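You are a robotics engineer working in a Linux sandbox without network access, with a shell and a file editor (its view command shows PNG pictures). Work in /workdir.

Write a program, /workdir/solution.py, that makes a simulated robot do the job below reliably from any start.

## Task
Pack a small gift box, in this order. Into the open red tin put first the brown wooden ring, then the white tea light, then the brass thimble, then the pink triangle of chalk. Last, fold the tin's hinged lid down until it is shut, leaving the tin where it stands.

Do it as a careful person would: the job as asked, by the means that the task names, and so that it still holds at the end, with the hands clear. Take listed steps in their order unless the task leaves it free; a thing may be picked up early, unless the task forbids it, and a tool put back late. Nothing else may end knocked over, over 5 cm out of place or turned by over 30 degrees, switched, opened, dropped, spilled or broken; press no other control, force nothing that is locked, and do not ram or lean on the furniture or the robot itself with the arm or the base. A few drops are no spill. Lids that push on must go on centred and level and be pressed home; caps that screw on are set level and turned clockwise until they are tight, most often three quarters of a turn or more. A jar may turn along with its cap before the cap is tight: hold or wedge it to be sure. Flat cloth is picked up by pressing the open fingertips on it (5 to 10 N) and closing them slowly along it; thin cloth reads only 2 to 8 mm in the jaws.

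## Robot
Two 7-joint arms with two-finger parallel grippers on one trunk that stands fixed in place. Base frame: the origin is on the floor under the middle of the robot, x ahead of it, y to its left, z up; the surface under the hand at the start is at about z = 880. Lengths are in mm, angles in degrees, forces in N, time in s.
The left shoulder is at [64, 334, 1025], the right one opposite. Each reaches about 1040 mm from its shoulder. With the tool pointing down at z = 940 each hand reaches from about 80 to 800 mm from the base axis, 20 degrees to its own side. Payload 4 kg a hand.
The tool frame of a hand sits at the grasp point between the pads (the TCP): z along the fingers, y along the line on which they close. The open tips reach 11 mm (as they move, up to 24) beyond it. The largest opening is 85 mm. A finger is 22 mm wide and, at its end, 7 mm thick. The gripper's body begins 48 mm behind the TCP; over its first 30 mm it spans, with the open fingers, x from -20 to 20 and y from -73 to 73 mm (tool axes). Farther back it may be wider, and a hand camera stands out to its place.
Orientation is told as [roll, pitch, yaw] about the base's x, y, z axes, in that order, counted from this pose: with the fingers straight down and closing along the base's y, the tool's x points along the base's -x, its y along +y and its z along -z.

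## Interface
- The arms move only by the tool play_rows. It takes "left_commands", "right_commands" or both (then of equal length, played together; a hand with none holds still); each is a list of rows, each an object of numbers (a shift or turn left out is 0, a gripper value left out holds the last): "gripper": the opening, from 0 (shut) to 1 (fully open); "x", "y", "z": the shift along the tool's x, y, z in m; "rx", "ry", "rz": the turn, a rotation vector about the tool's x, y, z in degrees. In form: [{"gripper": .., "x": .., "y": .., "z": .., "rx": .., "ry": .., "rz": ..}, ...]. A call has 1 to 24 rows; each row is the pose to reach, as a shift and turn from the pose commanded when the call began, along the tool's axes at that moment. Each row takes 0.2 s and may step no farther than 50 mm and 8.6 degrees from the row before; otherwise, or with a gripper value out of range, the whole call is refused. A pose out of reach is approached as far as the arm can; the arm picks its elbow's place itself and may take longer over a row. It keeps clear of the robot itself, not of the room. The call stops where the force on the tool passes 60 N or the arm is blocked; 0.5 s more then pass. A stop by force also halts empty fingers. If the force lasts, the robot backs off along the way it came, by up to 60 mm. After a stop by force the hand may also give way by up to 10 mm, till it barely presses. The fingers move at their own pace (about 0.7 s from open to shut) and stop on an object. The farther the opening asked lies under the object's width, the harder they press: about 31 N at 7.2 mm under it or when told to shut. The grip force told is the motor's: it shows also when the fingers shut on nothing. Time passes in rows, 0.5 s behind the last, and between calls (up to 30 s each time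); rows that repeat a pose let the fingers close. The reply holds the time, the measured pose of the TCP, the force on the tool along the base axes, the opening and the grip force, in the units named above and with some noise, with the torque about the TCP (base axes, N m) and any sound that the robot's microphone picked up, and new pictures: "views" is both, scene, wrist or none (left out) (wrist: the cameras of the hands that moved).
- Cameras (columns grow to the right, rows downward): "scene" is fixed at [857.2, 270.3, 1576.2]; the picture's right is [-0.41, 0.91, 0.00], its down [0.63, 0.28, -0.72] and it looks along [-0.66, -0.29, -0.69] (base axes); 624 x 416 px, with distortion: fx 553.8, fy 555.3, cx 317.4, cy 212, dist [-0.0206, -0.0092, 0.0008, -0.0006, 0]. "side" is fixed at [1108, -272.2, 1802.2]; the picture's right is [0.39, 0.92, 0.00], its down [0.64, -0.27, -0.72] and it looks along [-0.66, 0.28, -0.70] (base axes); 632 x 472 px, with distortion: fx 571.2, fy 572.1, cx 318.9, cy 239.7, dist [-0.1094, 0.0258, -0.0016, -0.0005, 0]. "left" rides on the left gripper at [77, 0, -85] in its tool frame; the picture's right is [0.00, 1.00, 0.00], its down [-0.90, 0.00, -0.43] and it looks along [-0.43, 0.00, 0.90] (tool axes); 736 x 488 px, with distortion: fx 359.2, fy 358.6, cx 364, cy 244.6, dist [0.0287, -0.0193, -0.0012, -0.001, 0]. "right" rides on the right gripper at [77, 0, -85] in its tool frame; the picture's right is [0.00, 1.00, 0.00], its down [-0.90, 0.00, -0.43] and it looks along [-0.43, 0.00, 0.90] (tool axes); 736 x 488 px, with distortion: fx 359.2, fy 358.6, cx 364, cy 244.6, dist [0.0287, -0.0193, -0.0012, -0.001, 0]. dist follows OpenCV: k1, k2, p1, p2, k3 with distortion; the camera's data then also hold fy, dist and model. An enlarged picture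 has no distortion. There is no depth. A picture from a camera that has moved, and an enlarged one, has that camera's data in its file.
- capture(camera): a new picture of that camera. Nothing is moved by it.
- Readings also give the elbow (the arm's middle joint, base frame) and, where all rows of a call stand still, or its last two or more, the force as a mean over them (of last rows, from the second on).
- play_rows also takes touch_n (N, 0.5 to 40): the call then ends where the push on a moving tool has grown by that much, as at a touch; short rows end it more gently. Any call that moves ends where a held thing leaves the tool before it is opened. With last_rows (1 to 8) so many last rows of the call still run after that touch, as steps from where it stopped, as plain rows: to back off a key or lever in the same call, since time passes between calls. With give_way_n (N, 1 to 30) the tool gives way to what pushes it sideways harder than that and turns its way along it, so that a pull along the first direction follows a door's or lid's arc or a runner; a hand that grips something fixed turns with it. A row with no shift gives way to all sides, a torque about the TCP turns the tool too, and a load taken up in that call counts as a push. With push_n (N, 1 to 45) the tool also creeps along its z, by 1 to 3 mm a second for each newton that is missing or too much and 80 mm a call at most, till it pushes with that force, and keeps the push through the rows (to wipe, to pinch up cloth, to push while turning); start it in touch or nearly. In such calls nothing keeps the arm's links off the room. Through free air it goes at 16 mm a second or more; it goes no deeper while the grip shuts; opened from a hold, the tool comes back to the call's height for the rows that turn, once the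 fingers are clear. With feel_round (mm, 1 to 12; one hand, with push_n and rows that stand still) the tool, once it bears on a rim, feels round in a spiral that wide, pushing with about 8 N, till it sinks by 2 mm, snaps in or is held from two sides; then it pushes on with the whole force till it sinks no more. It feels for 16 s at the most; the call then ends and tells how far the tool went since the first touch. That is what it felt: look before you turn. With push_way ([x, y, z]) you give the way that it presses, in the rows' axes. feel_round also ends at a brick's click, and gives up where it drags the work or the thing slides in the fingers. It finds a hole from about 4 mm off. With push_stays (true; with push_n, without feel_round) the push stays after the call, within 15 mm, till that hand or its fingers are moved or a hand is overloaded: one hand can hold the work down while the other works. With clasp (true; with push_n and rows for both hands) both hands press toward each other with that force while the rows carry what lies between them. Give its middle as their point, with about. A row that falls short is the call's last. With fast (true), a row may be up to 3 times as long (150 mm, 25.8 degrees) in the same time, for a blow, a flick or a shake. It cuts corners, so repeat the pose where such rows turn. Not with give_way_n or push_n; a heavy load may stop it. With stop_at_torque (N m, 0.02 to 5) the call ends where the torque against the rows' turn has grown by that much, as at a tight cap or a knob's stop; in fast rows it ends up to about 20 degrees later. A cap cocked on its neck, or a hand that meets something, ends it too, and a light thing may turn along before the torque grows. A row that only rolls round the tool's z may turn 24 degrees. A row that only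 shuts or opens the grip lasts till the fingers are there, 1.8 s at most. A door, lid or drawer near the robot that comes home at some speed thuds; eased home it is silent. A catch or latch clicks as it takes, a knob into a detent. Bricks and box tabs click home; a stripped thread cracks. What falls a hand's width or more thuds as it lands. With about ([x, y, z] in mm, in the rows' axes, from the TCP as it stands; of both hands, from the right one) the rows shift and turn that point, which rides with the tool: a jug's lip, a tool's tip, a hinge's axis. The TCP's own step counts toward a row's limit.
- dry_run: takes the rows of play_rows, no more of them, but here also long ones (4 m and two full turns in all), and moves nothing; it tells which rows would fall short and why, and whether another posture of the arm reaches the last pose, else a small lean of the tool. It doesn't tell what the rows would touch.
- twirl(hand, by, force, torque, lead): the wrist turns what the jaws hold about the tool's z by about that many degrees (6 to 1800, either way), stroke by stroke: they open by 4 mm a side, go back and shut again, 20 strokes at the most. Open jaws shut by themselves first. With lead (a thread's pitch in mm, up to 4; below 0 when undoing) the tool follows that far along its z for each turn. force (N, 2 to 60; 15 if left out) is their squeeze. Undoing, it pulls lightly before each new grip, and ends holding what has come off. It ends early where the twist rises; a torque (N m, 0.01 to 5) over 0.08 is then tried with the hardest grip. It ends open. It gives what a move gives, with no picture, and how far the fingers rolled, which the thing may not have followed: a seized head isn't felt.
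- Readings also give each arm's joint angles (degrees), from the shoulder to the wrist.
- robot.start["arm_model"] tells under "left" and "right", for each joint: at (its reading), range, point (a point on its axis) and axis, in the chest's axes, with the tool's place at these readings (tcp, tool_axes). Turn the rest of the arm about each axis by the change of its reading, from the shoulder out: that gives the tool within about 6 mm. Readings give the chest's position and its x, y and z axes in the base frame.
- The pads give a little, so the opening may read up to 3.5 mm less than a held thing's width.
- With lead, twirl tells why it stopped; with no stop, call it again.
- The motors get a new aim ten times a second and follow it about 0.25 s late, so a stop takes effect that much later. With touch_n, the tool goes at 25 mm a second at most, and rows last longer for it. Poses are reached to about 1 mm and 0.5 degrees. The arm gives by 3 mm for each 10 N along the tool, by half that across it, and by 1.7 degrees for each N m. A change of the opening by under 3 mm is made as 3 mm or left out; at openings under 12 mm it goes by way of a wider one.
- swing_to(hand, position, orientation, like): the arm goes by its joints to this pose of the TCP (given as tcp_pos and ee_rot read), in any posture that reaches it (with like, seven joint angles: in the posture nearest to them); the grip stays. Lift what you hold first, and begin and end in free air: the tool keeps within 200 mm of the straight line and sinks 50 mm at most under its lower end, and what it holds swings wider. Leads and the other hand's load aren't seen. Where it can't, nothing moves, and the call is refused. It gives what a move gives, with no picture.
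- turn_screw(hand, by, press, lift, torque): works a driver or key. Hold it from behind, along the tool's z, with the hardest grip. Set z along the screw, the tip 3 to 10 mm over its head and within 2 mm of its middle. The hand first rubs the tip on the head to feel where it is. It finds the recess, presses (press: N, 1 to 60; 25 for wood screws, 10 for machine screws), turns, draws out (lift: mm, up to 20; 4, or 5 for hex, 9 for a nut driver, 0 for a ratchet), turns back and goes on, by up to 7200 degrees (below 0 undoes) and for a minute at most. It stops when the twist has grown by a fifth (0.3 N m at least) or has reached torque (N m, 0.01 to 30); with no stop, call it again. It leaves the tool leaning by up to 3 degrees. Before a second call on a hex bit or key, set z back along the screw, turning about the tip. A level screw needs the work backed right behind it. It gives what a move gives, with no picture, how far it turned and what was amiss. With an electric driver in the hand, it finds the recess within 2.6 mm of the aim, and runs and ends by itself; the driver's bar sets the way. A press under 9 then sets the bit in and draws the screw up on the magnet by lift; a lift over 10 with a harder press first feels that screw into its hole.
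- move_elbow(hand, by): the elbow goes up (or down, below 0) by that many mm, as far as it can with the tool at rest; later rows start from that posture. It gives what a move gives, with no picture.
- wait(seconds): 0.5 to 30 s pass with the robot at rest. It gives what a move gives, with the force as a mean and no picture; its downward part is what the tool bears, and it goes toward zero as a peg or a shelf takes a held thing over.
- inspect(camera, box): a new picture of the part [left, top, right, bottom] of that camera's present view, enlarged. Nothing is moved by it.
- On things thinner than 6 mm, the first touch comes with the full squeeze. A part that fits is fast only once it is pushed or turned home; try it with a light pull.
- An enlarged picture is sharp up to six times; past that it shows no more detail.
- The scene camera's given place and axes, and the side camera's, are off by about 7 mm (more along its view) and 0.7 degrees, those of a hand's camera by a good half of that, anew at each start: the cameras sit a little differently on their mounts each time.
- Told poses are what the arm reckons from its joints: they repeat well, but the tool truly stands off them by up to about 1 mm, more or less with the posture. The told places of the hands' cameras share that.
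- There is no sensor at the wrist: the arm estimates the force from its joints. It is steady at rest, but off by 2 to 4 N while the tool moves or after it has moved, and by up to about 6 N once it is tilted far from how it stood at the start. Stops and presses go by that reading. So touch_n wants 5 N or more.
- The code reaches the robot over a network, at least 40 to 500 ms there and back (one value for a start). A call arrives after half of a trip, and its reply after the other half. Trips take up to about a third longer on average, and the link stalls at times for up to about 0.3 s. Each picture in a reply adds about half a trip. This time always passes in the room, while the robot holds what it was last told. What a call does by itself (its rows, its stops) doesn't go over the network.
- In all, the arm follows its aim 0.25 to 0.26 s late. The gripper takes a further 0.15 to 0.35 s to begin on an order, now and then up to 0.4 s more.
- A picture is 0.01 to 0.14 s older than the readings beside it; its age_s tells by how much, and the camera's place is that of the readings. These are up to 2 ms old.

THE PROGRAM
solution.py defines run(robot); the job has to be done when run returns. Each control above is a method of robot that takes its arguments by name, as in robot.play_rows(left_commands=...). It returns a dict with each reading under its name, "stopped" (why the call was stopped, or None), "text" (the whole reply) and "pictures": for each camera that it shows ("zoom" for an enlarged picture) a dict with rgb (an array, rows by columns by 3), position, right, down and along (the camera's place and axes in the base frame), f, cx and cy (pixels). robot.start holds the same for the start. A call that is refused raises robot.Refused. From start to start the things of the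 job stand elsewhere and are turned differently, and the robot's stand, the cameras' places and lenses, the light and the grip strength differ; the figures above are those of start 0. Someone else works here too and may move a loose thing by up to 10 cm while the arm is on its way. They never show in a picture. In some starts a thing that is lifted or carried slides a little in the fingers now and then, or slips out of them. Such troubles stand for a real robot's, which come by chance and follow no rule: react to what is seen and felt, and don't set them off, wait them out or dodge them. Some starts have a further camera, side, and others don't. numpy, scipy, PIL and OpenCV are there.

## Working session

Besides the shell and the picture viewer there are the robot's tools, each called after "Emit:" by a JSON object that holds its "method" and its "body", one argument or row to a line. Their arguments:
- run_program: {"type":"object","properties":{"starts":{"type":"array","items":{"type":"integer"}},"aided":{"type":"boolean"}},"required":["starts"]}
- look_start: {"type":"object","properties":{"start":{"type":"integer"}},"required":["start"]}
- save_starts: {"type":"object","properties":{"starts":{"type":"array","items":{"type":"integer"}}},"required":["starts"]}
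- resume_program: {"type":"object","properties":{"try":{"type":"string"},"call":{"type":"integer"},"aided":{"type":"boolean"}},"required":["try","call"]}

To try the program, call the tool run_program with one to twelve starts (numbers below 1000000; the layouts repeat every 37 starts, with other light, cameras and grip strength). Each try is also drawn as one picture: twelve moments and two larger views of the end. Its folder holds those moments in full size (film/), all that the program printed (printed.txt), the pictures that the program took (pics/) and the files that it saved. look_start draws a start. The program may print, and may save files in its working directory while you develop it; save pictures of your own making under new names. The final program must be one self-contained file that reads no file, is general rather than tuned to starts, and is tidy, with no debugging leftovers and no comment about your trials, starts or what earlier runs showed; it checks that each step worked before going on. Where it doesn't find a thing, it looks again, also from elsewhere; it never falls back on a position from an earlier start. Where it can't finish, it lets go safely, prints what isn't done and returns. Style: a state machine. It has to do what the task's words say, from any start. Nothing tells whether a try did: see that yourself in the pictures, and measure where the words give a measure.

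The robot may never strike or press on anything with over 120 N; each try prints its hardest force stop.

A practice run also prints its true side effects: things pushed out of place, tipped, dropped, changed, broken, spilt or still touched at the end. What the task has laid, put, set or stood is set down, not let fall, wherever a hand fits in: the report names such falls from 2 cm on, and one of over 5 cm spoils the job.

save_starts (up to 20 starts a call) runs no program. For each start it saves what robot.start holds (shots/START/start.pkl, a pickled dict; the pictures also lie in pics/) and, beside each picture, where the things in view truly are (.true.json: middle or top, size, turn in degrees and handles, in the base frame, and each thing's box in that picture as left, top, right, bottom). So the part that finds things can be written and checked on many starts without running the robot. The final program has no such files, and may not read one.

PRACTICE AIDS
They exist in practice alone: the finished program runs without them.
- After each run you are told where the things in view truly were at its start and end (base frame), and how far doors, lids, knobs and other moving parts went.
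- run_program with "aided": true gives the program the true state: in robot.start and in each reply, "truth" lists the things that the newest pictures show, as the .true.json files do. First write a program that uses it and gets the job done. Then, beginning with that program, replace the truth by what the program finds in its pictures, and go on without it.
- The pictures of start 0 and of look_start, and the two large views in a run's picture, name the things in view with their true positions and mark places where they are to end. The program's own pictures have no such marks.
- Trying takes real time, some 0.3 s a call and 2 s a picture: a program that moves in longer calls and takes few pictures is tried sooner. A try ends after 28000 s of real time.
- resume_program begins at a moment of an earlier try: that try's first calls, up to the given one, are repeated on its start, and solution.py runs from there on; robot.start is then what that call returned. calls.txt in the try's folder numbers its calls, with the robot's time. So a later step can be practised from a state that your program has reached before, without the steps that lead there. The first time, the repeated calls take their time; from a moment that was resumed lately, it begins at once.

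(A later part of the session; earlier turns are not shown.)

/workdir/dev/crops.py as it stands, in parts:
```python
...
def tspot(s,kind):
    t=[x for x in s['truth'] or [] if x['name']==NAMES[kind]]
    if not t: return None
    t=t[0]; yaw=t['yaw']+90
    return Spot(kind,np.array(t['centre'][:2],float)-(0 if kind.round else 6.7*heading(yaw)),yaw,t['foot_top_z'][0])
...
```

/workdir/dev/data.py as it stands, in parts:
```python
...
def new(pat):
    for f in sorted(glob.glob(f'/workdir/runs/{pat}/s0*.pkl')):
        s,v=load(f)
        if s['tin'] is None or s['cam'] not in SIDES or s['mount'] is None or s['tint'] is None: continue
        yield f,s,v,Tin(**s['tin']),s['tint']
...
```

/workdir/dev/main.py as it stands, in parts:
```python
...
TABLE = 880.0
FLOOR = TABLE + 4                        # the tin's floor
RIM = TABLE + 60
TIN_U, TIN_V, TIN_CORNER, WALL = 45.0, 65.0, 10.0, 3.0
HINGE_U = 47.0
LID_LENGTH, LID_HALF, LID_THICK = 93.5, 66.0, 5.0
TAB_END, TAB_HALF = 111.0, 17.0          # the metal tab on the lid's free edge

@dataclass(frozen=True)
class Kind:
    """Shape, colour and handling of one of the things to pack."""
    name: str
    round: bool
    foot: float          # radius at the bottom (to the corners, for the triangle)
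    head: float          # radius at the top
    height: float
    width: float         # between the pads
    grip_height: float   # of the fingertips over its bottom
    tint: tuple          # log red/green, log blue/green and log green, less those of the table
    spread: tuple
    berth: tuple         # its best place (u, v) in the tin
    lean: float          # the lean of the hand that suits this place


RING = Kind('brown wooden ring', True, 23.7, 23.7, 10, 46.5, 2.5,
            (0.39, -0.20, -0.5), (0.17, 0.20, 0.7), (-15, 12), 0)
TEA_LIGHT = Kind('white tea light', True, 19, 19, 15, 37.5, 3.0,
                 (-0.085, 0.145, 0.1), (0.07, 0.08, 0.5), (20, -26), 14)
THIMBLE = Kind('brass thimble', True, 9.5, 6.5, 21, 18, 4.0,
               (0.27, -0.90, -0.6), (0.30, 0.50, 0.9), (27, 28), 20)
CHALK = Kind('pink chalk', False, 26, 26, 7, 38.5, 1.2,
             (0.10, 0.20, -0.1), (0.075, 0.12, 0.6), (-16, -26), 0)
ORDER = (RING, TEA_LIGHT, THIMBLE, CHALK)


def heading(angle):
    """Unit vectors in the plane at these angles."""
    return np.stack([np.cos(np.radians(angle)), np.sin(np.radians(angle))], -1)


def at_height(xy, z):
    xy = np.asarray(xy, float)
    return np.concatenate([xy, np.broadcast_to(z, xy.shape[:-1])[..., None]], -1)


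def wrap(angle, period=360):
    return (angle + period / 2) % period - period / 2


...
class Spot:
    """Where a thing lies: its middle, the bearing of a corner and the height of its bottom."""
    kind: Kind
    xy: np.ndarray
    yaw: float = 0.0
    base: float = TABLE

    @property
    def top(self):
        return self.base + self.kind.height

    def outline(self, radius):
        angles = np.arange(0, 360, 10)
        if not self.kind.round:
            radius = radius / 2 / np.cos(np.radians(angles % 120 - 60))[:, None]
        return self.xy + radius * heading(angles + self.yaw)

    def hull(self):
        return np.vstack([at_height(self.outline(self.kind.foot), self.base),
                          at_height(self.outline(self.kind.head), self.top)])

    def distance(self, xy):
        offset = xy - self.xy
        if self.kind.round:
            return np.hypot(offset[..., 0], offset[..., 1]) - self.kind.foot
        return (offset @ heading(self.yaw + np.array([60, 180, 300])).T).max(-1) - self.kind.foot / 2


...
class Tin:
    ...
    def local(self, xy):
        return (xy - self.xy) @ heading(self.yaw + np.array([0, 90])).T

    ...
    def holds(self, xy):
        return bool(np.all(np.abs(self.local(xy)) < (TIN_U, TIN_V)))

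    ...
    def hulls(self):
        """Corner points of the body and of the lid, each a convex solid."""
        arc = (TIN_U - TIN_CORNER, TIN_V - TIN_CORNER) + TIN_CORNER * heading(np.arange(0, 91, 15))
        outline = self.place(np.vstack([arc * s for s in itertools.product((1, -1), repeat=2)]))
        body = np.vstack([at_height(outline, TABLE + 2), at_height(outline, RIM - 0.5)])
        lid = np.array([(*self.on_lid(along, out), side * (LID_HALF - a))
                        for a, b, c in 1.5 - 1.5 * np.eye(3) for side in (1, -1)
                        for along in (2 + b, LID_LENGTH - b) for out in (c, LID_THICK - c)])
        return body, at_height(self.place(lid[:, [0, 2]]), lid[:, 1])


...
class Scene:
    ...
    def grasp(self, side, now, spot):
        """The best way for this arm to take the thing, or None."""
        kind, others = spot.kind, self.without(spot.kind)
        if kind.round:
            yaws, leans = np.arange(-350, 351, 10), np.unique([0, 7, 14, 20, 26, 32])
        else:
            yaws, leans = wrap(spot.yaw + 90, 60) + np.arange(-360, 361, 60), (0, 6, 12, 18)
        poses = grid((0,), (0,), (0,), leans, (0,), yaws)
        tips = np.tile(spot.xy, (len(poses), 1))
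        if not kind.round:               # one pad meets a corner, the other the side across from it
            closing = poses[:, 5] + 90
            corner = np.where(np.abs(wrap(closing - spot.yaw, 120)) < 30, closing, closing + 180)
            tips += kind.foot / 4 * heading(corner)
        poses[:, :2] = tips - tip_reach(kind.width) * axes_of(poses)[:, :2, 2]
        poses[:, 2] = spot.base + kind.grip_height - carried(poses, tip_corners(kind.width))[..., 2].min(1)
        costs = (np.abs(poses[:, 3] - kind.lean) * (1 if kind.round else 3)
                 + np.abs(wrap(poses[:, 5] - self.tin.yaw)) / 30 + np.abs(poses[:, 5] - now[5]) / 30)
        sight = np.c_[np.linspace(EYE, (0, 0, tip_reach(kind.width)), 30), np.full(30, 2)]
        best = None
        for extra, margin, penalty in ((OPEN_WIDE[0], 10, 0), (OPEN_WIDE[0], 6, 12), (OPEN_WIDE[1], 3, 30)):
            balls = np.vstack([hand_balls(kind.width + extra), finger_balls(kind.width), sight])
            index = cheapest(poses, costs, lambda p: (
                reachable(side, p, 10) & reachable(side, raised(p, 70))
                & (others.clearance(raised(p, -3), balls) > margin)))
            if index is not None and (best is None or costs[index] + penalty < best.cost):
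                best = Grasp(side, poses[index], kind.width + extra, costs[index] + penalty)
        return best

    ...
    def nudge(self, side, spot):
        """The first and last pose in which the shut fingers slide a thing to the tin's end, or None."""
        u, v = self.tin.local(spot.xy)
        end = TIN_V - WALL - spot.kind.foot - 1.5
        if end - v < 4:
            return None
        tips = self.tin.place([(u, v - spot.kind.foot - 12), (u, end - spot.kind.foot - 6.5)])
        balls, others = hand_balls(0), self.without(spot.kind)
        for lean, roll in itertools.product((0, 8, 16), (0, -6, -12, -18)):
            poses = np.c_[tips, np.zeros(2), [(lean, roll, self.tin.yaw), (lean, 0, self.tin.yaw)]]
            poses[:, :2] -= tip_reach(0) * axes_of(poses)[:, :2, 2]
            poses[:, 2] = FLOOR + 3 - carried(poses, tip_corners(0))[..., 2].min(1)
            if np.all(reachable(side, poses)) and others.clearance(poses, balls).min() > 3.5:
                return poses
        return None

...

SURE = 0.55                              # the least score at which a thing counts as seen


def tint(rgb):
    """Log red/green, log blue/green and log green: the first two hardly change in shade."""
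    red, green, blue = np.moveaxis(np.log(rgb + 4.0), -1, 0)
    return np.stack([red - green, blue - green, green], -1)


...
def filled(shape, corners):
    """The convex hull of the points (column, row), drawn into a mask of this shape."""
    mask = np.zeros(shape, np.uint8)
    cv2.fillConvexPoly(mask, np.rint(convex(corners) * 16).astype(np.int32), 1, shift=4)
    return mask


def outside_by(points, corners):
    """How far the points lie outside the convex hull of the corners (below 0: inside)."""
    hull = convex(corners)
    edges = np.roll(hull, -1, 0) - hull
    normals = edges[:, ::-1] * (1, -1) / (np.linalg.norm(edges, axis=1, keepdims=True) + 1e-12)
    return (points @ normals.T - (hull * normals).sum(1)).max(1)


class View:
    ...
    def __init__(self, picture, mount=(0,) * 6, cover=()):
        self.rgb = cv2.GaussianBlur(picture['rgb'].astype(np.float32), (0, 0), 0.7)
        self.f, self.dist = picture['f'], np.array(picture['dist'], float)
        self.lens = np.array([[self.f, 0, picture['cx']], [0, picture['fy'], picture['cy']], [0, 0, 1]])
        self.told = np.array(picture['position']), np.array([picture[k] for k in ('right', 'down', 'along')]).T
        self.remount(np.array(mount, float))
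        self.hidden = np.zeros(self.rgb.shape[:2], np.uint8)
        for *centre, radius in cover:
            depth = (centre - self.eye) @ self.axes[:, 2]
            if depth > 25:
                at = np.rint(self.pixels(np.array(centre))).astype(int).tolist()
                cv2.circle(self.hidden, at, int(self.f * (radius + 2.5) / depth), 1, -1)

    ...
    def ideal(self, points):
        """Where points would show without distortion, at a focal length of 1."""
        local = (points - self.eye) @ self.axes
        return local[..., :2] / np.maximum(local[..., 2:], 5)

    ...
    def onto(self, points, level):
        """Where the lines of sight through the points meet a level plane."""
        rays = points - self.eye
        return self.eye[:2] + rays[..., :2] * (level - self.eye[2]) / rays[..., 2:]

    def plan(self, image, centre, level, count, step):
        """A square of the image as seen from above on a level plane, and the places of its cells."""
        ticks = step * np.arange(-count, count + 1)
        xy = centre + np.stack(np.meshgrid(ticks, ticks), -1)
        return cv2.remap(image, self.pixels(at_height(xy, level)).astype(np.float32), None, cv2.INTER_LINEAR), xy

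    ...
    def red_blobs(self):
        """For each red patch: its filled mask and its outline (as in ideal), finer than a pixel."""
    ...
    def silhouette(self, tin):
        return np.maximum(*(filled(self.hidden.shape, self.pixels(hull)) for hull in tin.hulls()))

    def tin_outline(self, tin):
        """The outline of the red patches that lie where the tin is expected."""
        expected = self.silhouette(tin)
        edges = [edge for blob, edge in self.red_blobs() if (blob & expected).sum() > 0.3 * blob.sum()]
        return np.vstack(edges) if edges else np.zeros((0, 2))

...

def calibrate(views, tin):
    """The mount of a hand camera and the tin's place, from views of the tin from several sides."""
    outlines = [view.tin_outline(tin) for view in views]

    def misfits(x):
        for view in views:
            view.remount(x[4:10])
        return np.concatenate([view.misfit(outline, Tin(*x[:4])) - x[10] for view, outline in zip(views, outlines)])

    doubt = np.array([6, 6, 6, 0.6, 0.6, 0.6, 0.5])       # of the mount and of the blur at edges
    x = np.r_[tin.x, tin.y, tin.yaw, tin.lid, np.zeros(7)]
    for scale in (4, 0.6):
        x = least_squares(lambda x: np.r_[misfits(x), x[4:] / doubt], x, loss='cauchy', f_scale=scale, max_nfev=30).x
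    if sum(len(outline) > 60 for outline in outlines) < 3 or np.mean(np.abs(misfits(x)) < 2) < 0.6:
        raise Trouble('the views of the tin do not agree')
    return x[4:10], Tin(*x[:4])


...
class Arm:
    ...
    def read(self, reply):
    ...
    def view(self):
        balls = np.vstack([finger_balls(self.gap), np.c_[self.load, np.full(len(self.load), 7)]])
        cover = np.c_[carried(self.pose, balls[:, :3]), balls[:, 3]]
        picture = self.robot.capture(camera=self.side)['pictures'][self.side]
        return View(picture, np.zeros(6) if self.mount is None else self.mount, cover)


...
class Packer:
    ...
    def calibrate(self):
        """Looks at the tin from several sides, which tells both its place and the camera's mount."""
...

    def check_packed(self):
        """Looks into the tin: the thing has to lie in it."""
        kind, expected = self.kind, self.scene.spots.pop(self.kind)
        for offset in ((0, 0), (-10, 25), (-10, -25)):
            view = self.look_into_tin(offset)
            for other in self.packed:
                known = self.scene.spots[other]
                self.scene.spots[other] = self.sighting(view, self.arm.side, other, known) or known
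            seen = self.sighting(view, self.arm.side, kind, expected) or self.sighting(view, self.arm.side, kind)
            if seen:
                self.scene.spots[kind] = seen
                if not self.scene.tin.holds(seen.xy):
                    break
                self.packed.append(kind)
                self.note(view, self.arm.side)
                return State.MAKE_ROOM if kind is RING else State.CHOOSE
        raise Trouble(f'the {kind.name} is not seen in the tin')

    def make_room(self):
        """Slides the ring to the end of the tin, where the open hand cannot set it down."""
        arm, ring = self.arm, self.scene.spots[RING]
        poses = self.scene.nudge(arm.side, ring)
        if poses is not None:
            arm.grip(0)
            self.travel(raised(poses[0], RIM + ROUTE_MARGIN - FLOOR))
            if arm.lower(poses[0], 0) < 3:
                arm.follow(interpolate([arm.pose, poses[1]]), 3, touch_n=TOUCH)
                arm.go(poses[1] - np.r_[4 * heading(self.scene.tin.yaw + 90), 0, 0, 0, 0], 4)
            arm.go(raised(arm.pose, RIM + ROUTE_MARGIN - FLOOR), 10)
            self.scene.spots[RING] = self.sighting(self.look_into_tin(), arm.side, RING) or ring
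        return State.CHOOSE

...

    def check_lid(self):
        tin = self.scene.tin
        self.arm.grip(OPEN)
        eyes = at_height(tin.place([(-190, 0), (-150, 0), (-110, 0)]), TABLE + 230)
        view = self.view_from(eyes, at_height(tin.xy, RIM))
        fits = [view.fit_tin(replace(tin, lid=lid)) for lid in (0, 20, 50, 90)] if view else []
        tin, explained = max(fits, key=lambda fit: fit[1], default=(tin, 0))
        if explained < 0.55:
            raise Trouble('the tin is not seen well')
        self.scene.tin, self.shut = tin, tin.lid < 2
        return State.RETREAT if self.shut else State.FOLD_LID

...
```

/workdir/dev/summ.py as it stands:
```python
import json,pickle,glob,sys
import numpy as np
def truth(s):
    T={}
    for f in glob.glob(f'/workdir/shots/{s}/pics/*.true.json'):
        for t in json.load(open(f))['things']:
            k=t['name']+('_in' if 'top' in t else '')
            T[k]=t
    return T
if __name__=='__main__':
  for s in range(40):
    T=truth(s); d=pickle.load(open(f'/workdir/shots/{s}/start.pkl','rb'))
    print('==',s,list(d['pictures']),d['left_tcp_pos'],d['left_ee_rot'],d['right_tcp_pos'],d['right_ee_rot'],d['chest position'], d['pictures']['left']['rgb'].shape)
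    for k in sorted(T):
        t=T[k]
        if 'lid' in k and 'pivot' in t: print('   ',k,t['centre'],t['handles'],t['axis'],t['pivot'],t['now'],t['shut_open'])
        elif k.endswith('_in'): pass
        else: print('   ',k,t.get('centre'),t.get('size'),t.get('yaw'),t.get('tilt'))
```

View /workdir/dev/m1.png

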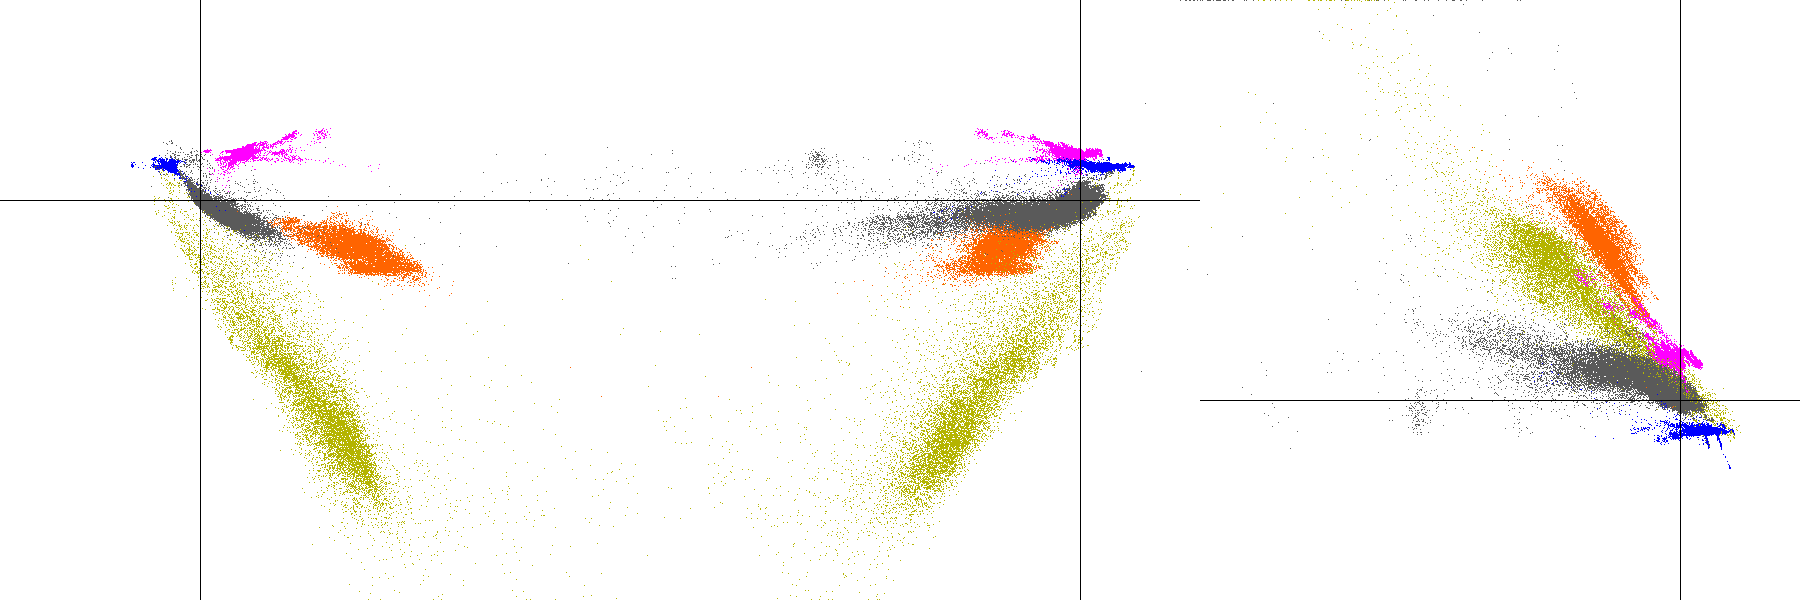

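```bash
cd /workdir/dev && python - <<'E'
s=open('main.py').read()
def rep(a,b):
    global s
    assert s.count(a)==1,(s.count(a),a)
    s=s.replace(a,b)
def between(a,b,new):
    global s
    i=s.index(a); j=s.index(b,i); s=s[:i]+new+s[j:]

between('@dataclass(frozen=True)\nclass Kind:','ORDER = (','''@dataclass(frozen=True)
class Colour:
    """A range of tints (see tint), less the table's: from lit to shaded, give or take the spread."""
    lit: tuple
    shaded: tuple
    spread: tuple

    def likeness(self, tints):
        way, off = np.subtract(self.shaded, self.lit) / self.spread, (tints - self.lit) / self.spread
        off = off - np.clip(off @ way / (way @ way), 0, 1)[..., None] * way
        return (1 / (1 + (off ** 2).sum(-1) ** 2)).astype(np.float32)


@dataclass(frozen=True)
class Kind:
    """Shape, colour and handling of one of the things to pack."""
    name: str
    round: bool
    foot: float          # radius at the bottom (to the corners, for the triangle)
    head: float          # radius at the top
    height: float
    width: float         # between the pads
    grip_height: float   # of the fingertips over its bottom
    berth: tuple         # the best place (u, v) at which to set it down in the tin
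    lean: float          # the lean of the hand that suits this place
    on_table: Colour
    in_tin: Colour       # the walls shade and redden it


RING = Kind('brown wooden ring', round=True, foot=23.7, head=23.7, height=10, width=47,
            grip_height=2.5, berth=(-15, 10), lean=0,
            on_table=Colour((0.29, -0.15, -0.3), (0.58, -0.28, -0.9), (0.12, 0.14, 0.35)),
            in_tin=Colour((0.40, -0.20, -0.6), (0.80, -0.38, -1.7), (0.20, 0.22, 0.55)))
TEA_LIGHT = Kind('white tea light', round=True, foot=19, head=18.5, height=15, width=37.5,
                 grip_height=3.0, berth=(20, -24), lean=14,
                 on_table=Colour((-0.085, 0.135, 0.3), (-0.07, 0.13, -0.25), (0.065, 0.07, 0.25)),
                 in_tin=Colour((-0.05, 0.12, 0.0), (0.12, 0.05, -1.0), (0.13, 0.14, 0.5)))
THIMBLE = Kind('brass thimble', round=True, foot=9.5, head=5.5, height=21, width=17,
               grip_height=4.0, berth=(27, 28), lean=20,
               on_table=Colour((0.05, -0.42, 0.0), (0.48, -1.2, -1.4), (0.25, 0.27, 0.8)),
               in_tin=Colour((0.05, -0.42, 0.1), (0.60, -1.0, -1.5), (0.30, 0.33, 0.7)))
CHALK = Kind('pink chalk', round=False, foot=26, head=26, height=7, width=39,
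             grip_height=1.2, berth=(-16, -30), lean=0,
             on_table=Colour((0.09, 0.18, 0.05), (0.32, 0.24, -0.7), (0.09, 0.12, 0.4)),
             in_tin=Colour((0.20, 0.16, -0.1), (0.55, 0.18, -1.1), (0.13, 0.15, 0.5)))
''')
rep('''    base: float = TABLE

''','''    base: float = TABLE
    eye: np.ndarray = None               # from where it was first seen
    confirmed: bool = False              # seen at the same place from elsewhere too

''')
rep("LID_LENGTH, LID_HALF, LID_THICK = 93.5, 66.0, 5.0","LID_LENGTH, LID_HALF, LID_THICK = 94.0, 66.0, 5.5")
rep("for out in (c, LID_THICK - c)])","for out in (0.5 + c, LID_THICK - c)])")
rep("end = TIN_V - WALL - spot.kind.foot - 1.5","end = TIN_V - WALL - spot.kind.foot - 2")
rep("end - spot.kind.foot - 6.5)","end - spot.kind.foot - 7)")
rep('''            tips += kind.foot / 4 * heading(corner)
''','''            tips += kind.foot / 4 * heading(corner)
            costs += 2 * np.abs(poses[:, 3]) + 10 * (corner != closing)     # this way round, it fits the tin best
''')
rep('''        costs = (np.abs(poses[:, 3] - kind.lean) * (1 if kind.round else 3)
                 + np.abs(wrap(poses[:, 5] - self.tin.yaw)) / 30 + np.abs(poses[:, 5] - now[5]) / 30)
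''','')
rep('''        tips = np.tile(spot.xy, (len(poses), 1))
''','''        costs = (np.abs(poses[:, 3] - kind.lean) + np.abs(wrap(poses[:, 5] - self.tin.yaw)) / 40
                 + np.abs(poses[:, 5] - now[5]) / 30)
        tips = np.tile(spot.xy, (len(poses), 1))
''')
rep("SURE = 0.55 ","SURE = 0.5  ")

between("    def tin_outline(self, tin):","def calibrate(views, tin):",'''    def red_at(self, tin):
        """Mask and outline of the red patches that lie where the tin is expected."""
        expected = self.silhouette(tin)
        return self.joined([(blob, edge) for blob, edge in self.red_blobs() if (blob & expected).sum() > 0.3 * blob.sum()])

    def joined(self, blobs):
        return (sum((blob for blob, _ in blobs), np.zeros_like(self.hidden)),
                np.vstack([np.zeros((0, 2))] + [edge for _, edge in blobs]))

    def misfit(self, outline, tin):
        """By how many pixels each point of the outline misses the silhouette of the tin."""
        return self.f * np.minimum(*(outside_by(outline, self.ideal(hull)) for hull in tin.hulls()))

    def fit_tin(self, guess, red=None):
        """The tin that best explains the red patches, and their overlap with it (0 for a poor fit)."""
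        mask, outline = red or self.red_at(guess)
        if len(outline) < 40:
            return guess, 0.0
        outline = outline[::1 + len(outline) // 300]
        x = start = np.array([guess.x, guess.y, guess.yaw, guess.lid])
        leeway = np.array([150, 150, 60, 30])
        for scale in (10, 3, 0.7):
            x = least_squares(lambda x: np.r_[self.misfit(outline, Tin(*x)), 0.3 * (x - start)], x,
                              bounds=(start - leeway, start + leeway), loss='cauchy', f_scale=scale, max_nfev=25).x
        tin = Tin(*x)
        if np.mean(np.abs(self.misfit(outline, tin)) < 2) < 0.4:
            return guess, 0.0
        shape, visible = self.silhouette(tin), self.hidden == 0
        return tin, (mask & shape)[visible].sum() / (mask | shape)[visible].sum()

    def find_tin(self):
        """The open tin, wherever it stands in the picture, or None."""
        blobs = self.red_blobs()
        places = [self.onto(self.eye + self.axes @ np.r_[edge.mean(0), 1], RIM) for _, edge in blobs]
        fits = []
        for xy in places:
            red = self.joined([blob for blob, other in zip(blobs, places) if np.linalg.norm(other - xy) < 170])
            fits += [self.fit_tin(Tin(*xy, yaw, 92), red) for yaw in (0, 90, -90, 180)]
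        tin, overlap = max(fits, key=lambda fit: fit[1], default=(None, 0))
        return replace(tin, yaw=wrap(tin.yaw)) if overlap > GOOD_OVERLAP else None

    def likeness(self, colour, *square):
        """How well each cell of a square (see plan) has the colour, and the places of the cells."""
        rgb, xy = self.plan(self.rgb, *square)
        return colour.likeness(tint(rgb) - self.table), xy

    def guesses(self, kind, tin):
        """Spots, on the table and in the tin, at which a patch of the thing's colour and size stands out."""
        spots = []
        for colour, base, count, step in ((kind.on_table, TABLE, 160, 2.5), (kind.in_tin, FLOOR, 60, 1.5)):
            image, xy = self.likeness(colour, tin.xy, base + kind.height * 0.8, count, step)
            size = (kind.width if base == TABLE else 1.6 * kind.head) / step
            response = cv2.GaussianBlur(image, (0, 0), size / 4) - cv2.GaussianBlur(image, (0, 0), size / 1.5)
            peaks = (response > 0.15) & (response == cv2.dilate(response, np.ones((11, 11))))
            best = xy[peaks][np.argsort(-response[peaks])]
            spots += [Spot(kind, at, base=base) for at in best if tin.holds(at) == (base == FLOOR)][:3]
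        return spots

    def match(self, guess):
        """The thing's spot near the guess, and a score that is 1 for a perfect match.

        Its top should have its colour, and a band round it should not; its sides may or may not.
        The thimble has its colour all over, but in the tin only on its small flat top.
        """
        kind, spot, score, inside = guess.kind, guess, 0.0, guess.base > TABLE
        for step, search, turns in ((1.5, 9, np.arange(0, 120, 10)), (0.5, 6, np.arange(-6, 7, 1.5))):
            half = int((min(np.abs(self.onto(spot.hull(), spot.top) - spot.xy).max(), 60) + 8) / step)
            image, xy = self.likeness(kind.in_tin if inside else kind.on_table, spot.xy, spot.top, half + search, step)
            size, results = (2 * half + 1,) * 2, []
            for turn in (0,) if kind.round else turns:
                turned = replace(spot, yaw=spot.yaw + turn)
                whole = filled(size, (self.onto(turned.hull(), spot.top) - spot.xy) / step + half)
                face = filled(size, (turned.outline(kind.head - 1) - spot.xy) / step + half)
                if kind is THIMBLE and not inside:
                    face = whole
                band = (cv2.distanceTransform(1 - whole, cv2.DIST_L2, 3) < 6 / step) & (whole == 0)
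                kernel = (face / face.sum() - band / band.sum()).astype(np.float32)
                response = cv2.matchTemplate(image, kernel, cv2.TM_CCORR)
                weights = np.maximum(response - response.max() + 0.03, 0)[..., None]
                middle = (xy[half:-half, half:-half] * weights).sum((0, 1)) / weights.sum()
                results.append((response.max(), replace(turned, xy=middle)))
            score, spot = max(results, key=lambda result: result[0])
        return spot, score

    def best_of(self, guesses):
        """The best match at any of the guesses, or None if none is good."""
        matches = [self.match(guess) for guess in guesses] if self.table is not None else []
        spot, score = max(matches, key=lambda match: match[1], default=(None, 0))
        return spot if score > SURE else None


''')
rep("outlines = [view.tin_outline(tin) for view in views]","outlines = [view.red_at(tin)[1] for view in views]")
rep("# the least score at which a thing counts as seen\n","# the least score at which a thing counts as seen\nGOOD_OVERLAP = 0.72                      # and the least overlap for the tin\n")
rep('''        self.hidden = np.zeros(self.rgb.shape[:2], np.uint8)
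''','''        self.table = None                # the table's tint in this camera
        self.hidden = np.zeros(self.rgb.shape[:2], np.uint8)
''')
open('main.py','w').write(s)
E
cat > t5.py <<'E'
from data import *
import itertools,sys
np.set_printoptions(precision=2,suppress=True,linewidth=220)
E={};B=[];MISS=[]
src=itertools.chain(*[{'old':old,'fixed':fixed}[a]() if a in('old','fixed') else new(a) for a in sys.argv[1:]])
for f,s,v,tin,tt in src:
    if len(s['load']) or s['state']=='check_lid': continue
    v.table=tt
    for k in ORDER:
        sp=tspot(s,k); R=[v.match(g) for g in v.guesses(k,tin)]
        tol=25 if s['state'] in('scene','side') else 12
        B+=[(round(float(sc),2),k.name,f[-34:],tin.local(r.xy).round()) for r,sc in R if sc>0.4 and (sp is None or np.linalg.norm(r.xy-sp.xy)>tol)]
        if sp is None or visible(v,sp,tin)<0.97: continue
        if tin.holds(sp.xy):
            if s['state'] not in('check_packed','make_room'): continue
            if k is RING and s['npacked']==3: continue
        g=max([x for x in R if np.linalg.norm(x[0].xy-sp.xy)<tol],key=lambda x:x[1],default=(None,0))
        r,sc=v.match(replace(sp,xy=sp.xy+(3,-2),base=TABLE if not tin.holds(sp.xy) else sp.base))
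        d=np.linalg.norm(at_height(sp.xy,880)-v.eye)
        ctx='tin' if tin.holds(sp.xy) else s['state'] if s['state'] in('grasp','scene','side') else 'hover' if d<230 else 'far'
        E.setdefault((k.name,ctx),[]).append(np.r_[sc,g[1],r.xy-sp.xy,0 if k.round else wrap(r.yaw-sp.yaw,120)])
        if sc<0.55 and ctx in('tin','grasp','hover'): MISS.append((f[-36:],k.name,round(float(sc),2)))
for key in sorted(E):
    A=np.array(E[key]); print(f'{key[0][-8:]:9s}{key[1]:6s}{len(A):4d} near',np.percentile(A[:,0],[0,10,50]),'glob',np.percentile(A[:,1],[0,10,50]),'err',A[A[:,0]>.5,2:].mean(0),A[A[:,0]>.5,2:].std(0),np.abs(A[A[:,0]>.5,2:]).max(0))
for b in sorted(B,key=lambda b:-b[0])[:14]: print(b)
print(MISS[:12])
E
time python t5.py old '009_*' fixed
```

```text
 thimble far    116 near [0.4  0.59 0.67] glob [0.4  0.58 0.67] err [0.02 0.23 0.  ] [0.85 1.22 0.  ] [3.21 4.78 0.  ]
 thimble grasp    6 near [0.54 0.55 0.62] glob [0.53 0.54 0.63] err [ 0.22 -0.11  0.  ] [0.36 1.32 0.  ] [0.55 2.28 0.  ]
 thimble hover   29 near [0.59 0.63 0.7 ] glob [0.59 0.63 0.7 ] err [0.51 0.36 0.  ] [0.76 1.01 0.  ] [2.22 2.54 0.  ]
 thimble scene   39 near [0.35 0.53 0.6 ] glob [0.41 0.54 0.61] err [ 0.69 -3.04  0.  ] [8.02 8.78 0.  ] [13.71 18.5   0.  ]
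 thimble side    39 near [0.35 0.45 0.57] glob [0.35 0.45 0.57] err [-1.54  0.57  0.  ] [5.58 6.15 0.  ] [12.76 13.11  0.  ]
 thimble tin      8 near [0.58 0.61 0.65] glob [0.58 0.61 0.64] err [0.19 0.41 0.  ] [0.52 1.08 0.  ] [0.94 1.7  0.  ]
den ring far     90 near [0.5  0.77 0.83] glob [0.5  0.76 0.82] err [-0.   -0.25  0.  ] [0.8 1.1 0. ] [1.89 4.25 0.  ]
den ring grasp    4 near [0.65 0.66 0.69] glob [0.65 0.66 0.69] err [ 0.87 -0.08  0.  ] [0.35 0.62 0.  ] [1.41 1.13 0.  ]
den ring hover   20 near [0.14 0.79 0.83] glob [0.   0.79 0.83] err [ 0.4  -0.13  0.  ] [0.69 0.6  0.  ] [1.51 1.49 0.  ]
den ring scene   39 near [0.05 0.64 0.83] glob [0.   0.79 0.83] err [ 0.85 -3.53  0.  ] [8.59 8.8  0.  ] [15.76 18.5   0.  ]
den ring side    37 near [0.29 0.77 0.83] glob [0.29 0.77 0.83] err [-1.42  1.66  0.  ] [5.33 5.89 0.  ] [13.1 11.   0. ]
den ring tin     16 near [0.73 0.78 0.8 ] glob [0.73 0.78 0.8 ] err [-0.45 -0.71  0.  ] [0.48 1.01 0.  ] [1.36 2.82 0.  ]
nk chalk far     87 near [0.62 0.85 0.91] glob [0.62 0.85 0.91] err [-0.18  0.18  0.45] [1.24 1.08 0.82] [3.2  2.77 1.5 ]
nk chalk grasp    4 near [0.91 0.92 0.95] glob [0.91 0.92 0.94] err [ 0.1   0.32 -0.38] [0.6  0.94 0.65] [0.86 1.44 1.5 ]
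nk chalk hover   12 near [0.92 0.93 0.94] glob [0.92 0.93 0.94] err [ 0.18 -0.04  0.25] [0.74 0.9  0.56] [1.74 1.4  1.5 ]
nk chalk scene   39 near [0.48 0.75 0.85] glob [0.   0.79 0.85] err [ 0.58 -3.31 -0.17] [7.51 8.86 2.38] [13.36 18.36 14.  ]
nk chalk side    38 near [0.73 0.76 0.81] glob [0.73 0.76 0.81] err [-1.35  1.41  0.08] [5.71 6.67 1.09] [13.15 14.04  3.  ]
nk chalk tin      4 near [0.96 0.96 0.98] glob [0.93 0.94 0.95] err [ 0.15 -0.    0.75] [0.67 1.16 0.75] [1.19 1.96 1.5 ]
ea light far     88 near [0.3  0.94 0.97] glob [0.   0.94 0.97] err [-0.46  0.45  0.  ] [1.18 1.09 0.  ] [4.55 3.25 0.  ]
ea light grasp    4 near [0.83 0.85 0.92] glob [0.83 0.85 0.92] err [1.58 0.04 0.  ] [1.53 0.85 0.  ] [3.15 1.12 0.  ]
ea light hover   19 near [0.95 0.96 0.98] glob [0.95 0.96 0.98] err [ 0.5  -0.28  0.  ] [2.49 1.4  0.  ] [7.66 4.14 0.  ]
ea light scene   40 near [0.45 0.77 0.93] glob [0.   0.86 0.93] err [ 0.48 -2.42  0.  ] [7.92 8.97 0.  ] [13.47 18.5   0.  ]
ea light side    37 near [0.68 0.88 0.92] glob [0.68 0.88 0.93] err [-1.62  1.28  0.  ] [5.18 6.94 0.  ] [13.41 13.82  0.  ]
ea light tin     12 near [0.98 0.99 0.99] glob [0.98 0.99 0.99] err [ 0.29 -0.24  0.  ] [1.01 1.14 0.  ] [1.4  2.39 0.  ]
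(0.92, 'white tea light', 'shots/8/scene', array([-180.,  213.]))
(0.87, 'white tea light', '/009_start3/s019_approach_left.pkl', array([ 19., 349.]))
(0.87, 'white tea light', 'shots/18/scene', array([-70., -57.]))
(0.85, 'white tea light', '/009_start1/s018_approach_left.pkl', array([106., 299.]))
(0.81, 'pink chalk', 'shots/8/scene', array([-220.,   13.]))
(0.78, 'brown wooden ring', 's/007_start6/snap_09_left_near.pkl', array([-161.,   72.]))
(0.77, 'pink chalk', '009_start14/s018_approach_left.pkl', array([159.,  -1.]))
(0.77, 'brown wooden ring', 'shots/17/scene', array([-96., -34.]))
(0.75, 'white tea light', '/007_start20/snap_03_right_cal.pkl', array([-406., -260.]))
(0.75, 'pink chalk', '/009_start1/s012_approach_left.pkl', array([-46.,  45.]))
(0.75, 'pink chalk', '/009_start1/s013_approach_left.pkl', array([-35.,  32.]))
(0.75, 'white tea light', 'shots/13/scene', array([ 397., -205.]))
(0.74, 'white tea light', '/007_start28/snap_03_right_cal.pkl', array([-412., -257.]))
(0.74, 'pink chalk', '/009_start3/s019_approach_left.pkl', array([-202.,  177.]))
[('uns/007_start6/snap_09_left_near.pkl', 'brown wooden ring', 0.14), ('/runs/009_start1/s019_grasp_left.pkl', 'brass thimble', 0.54)]
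real	0m44.754s
user	0m43.831s
sys	0m1.993s
```

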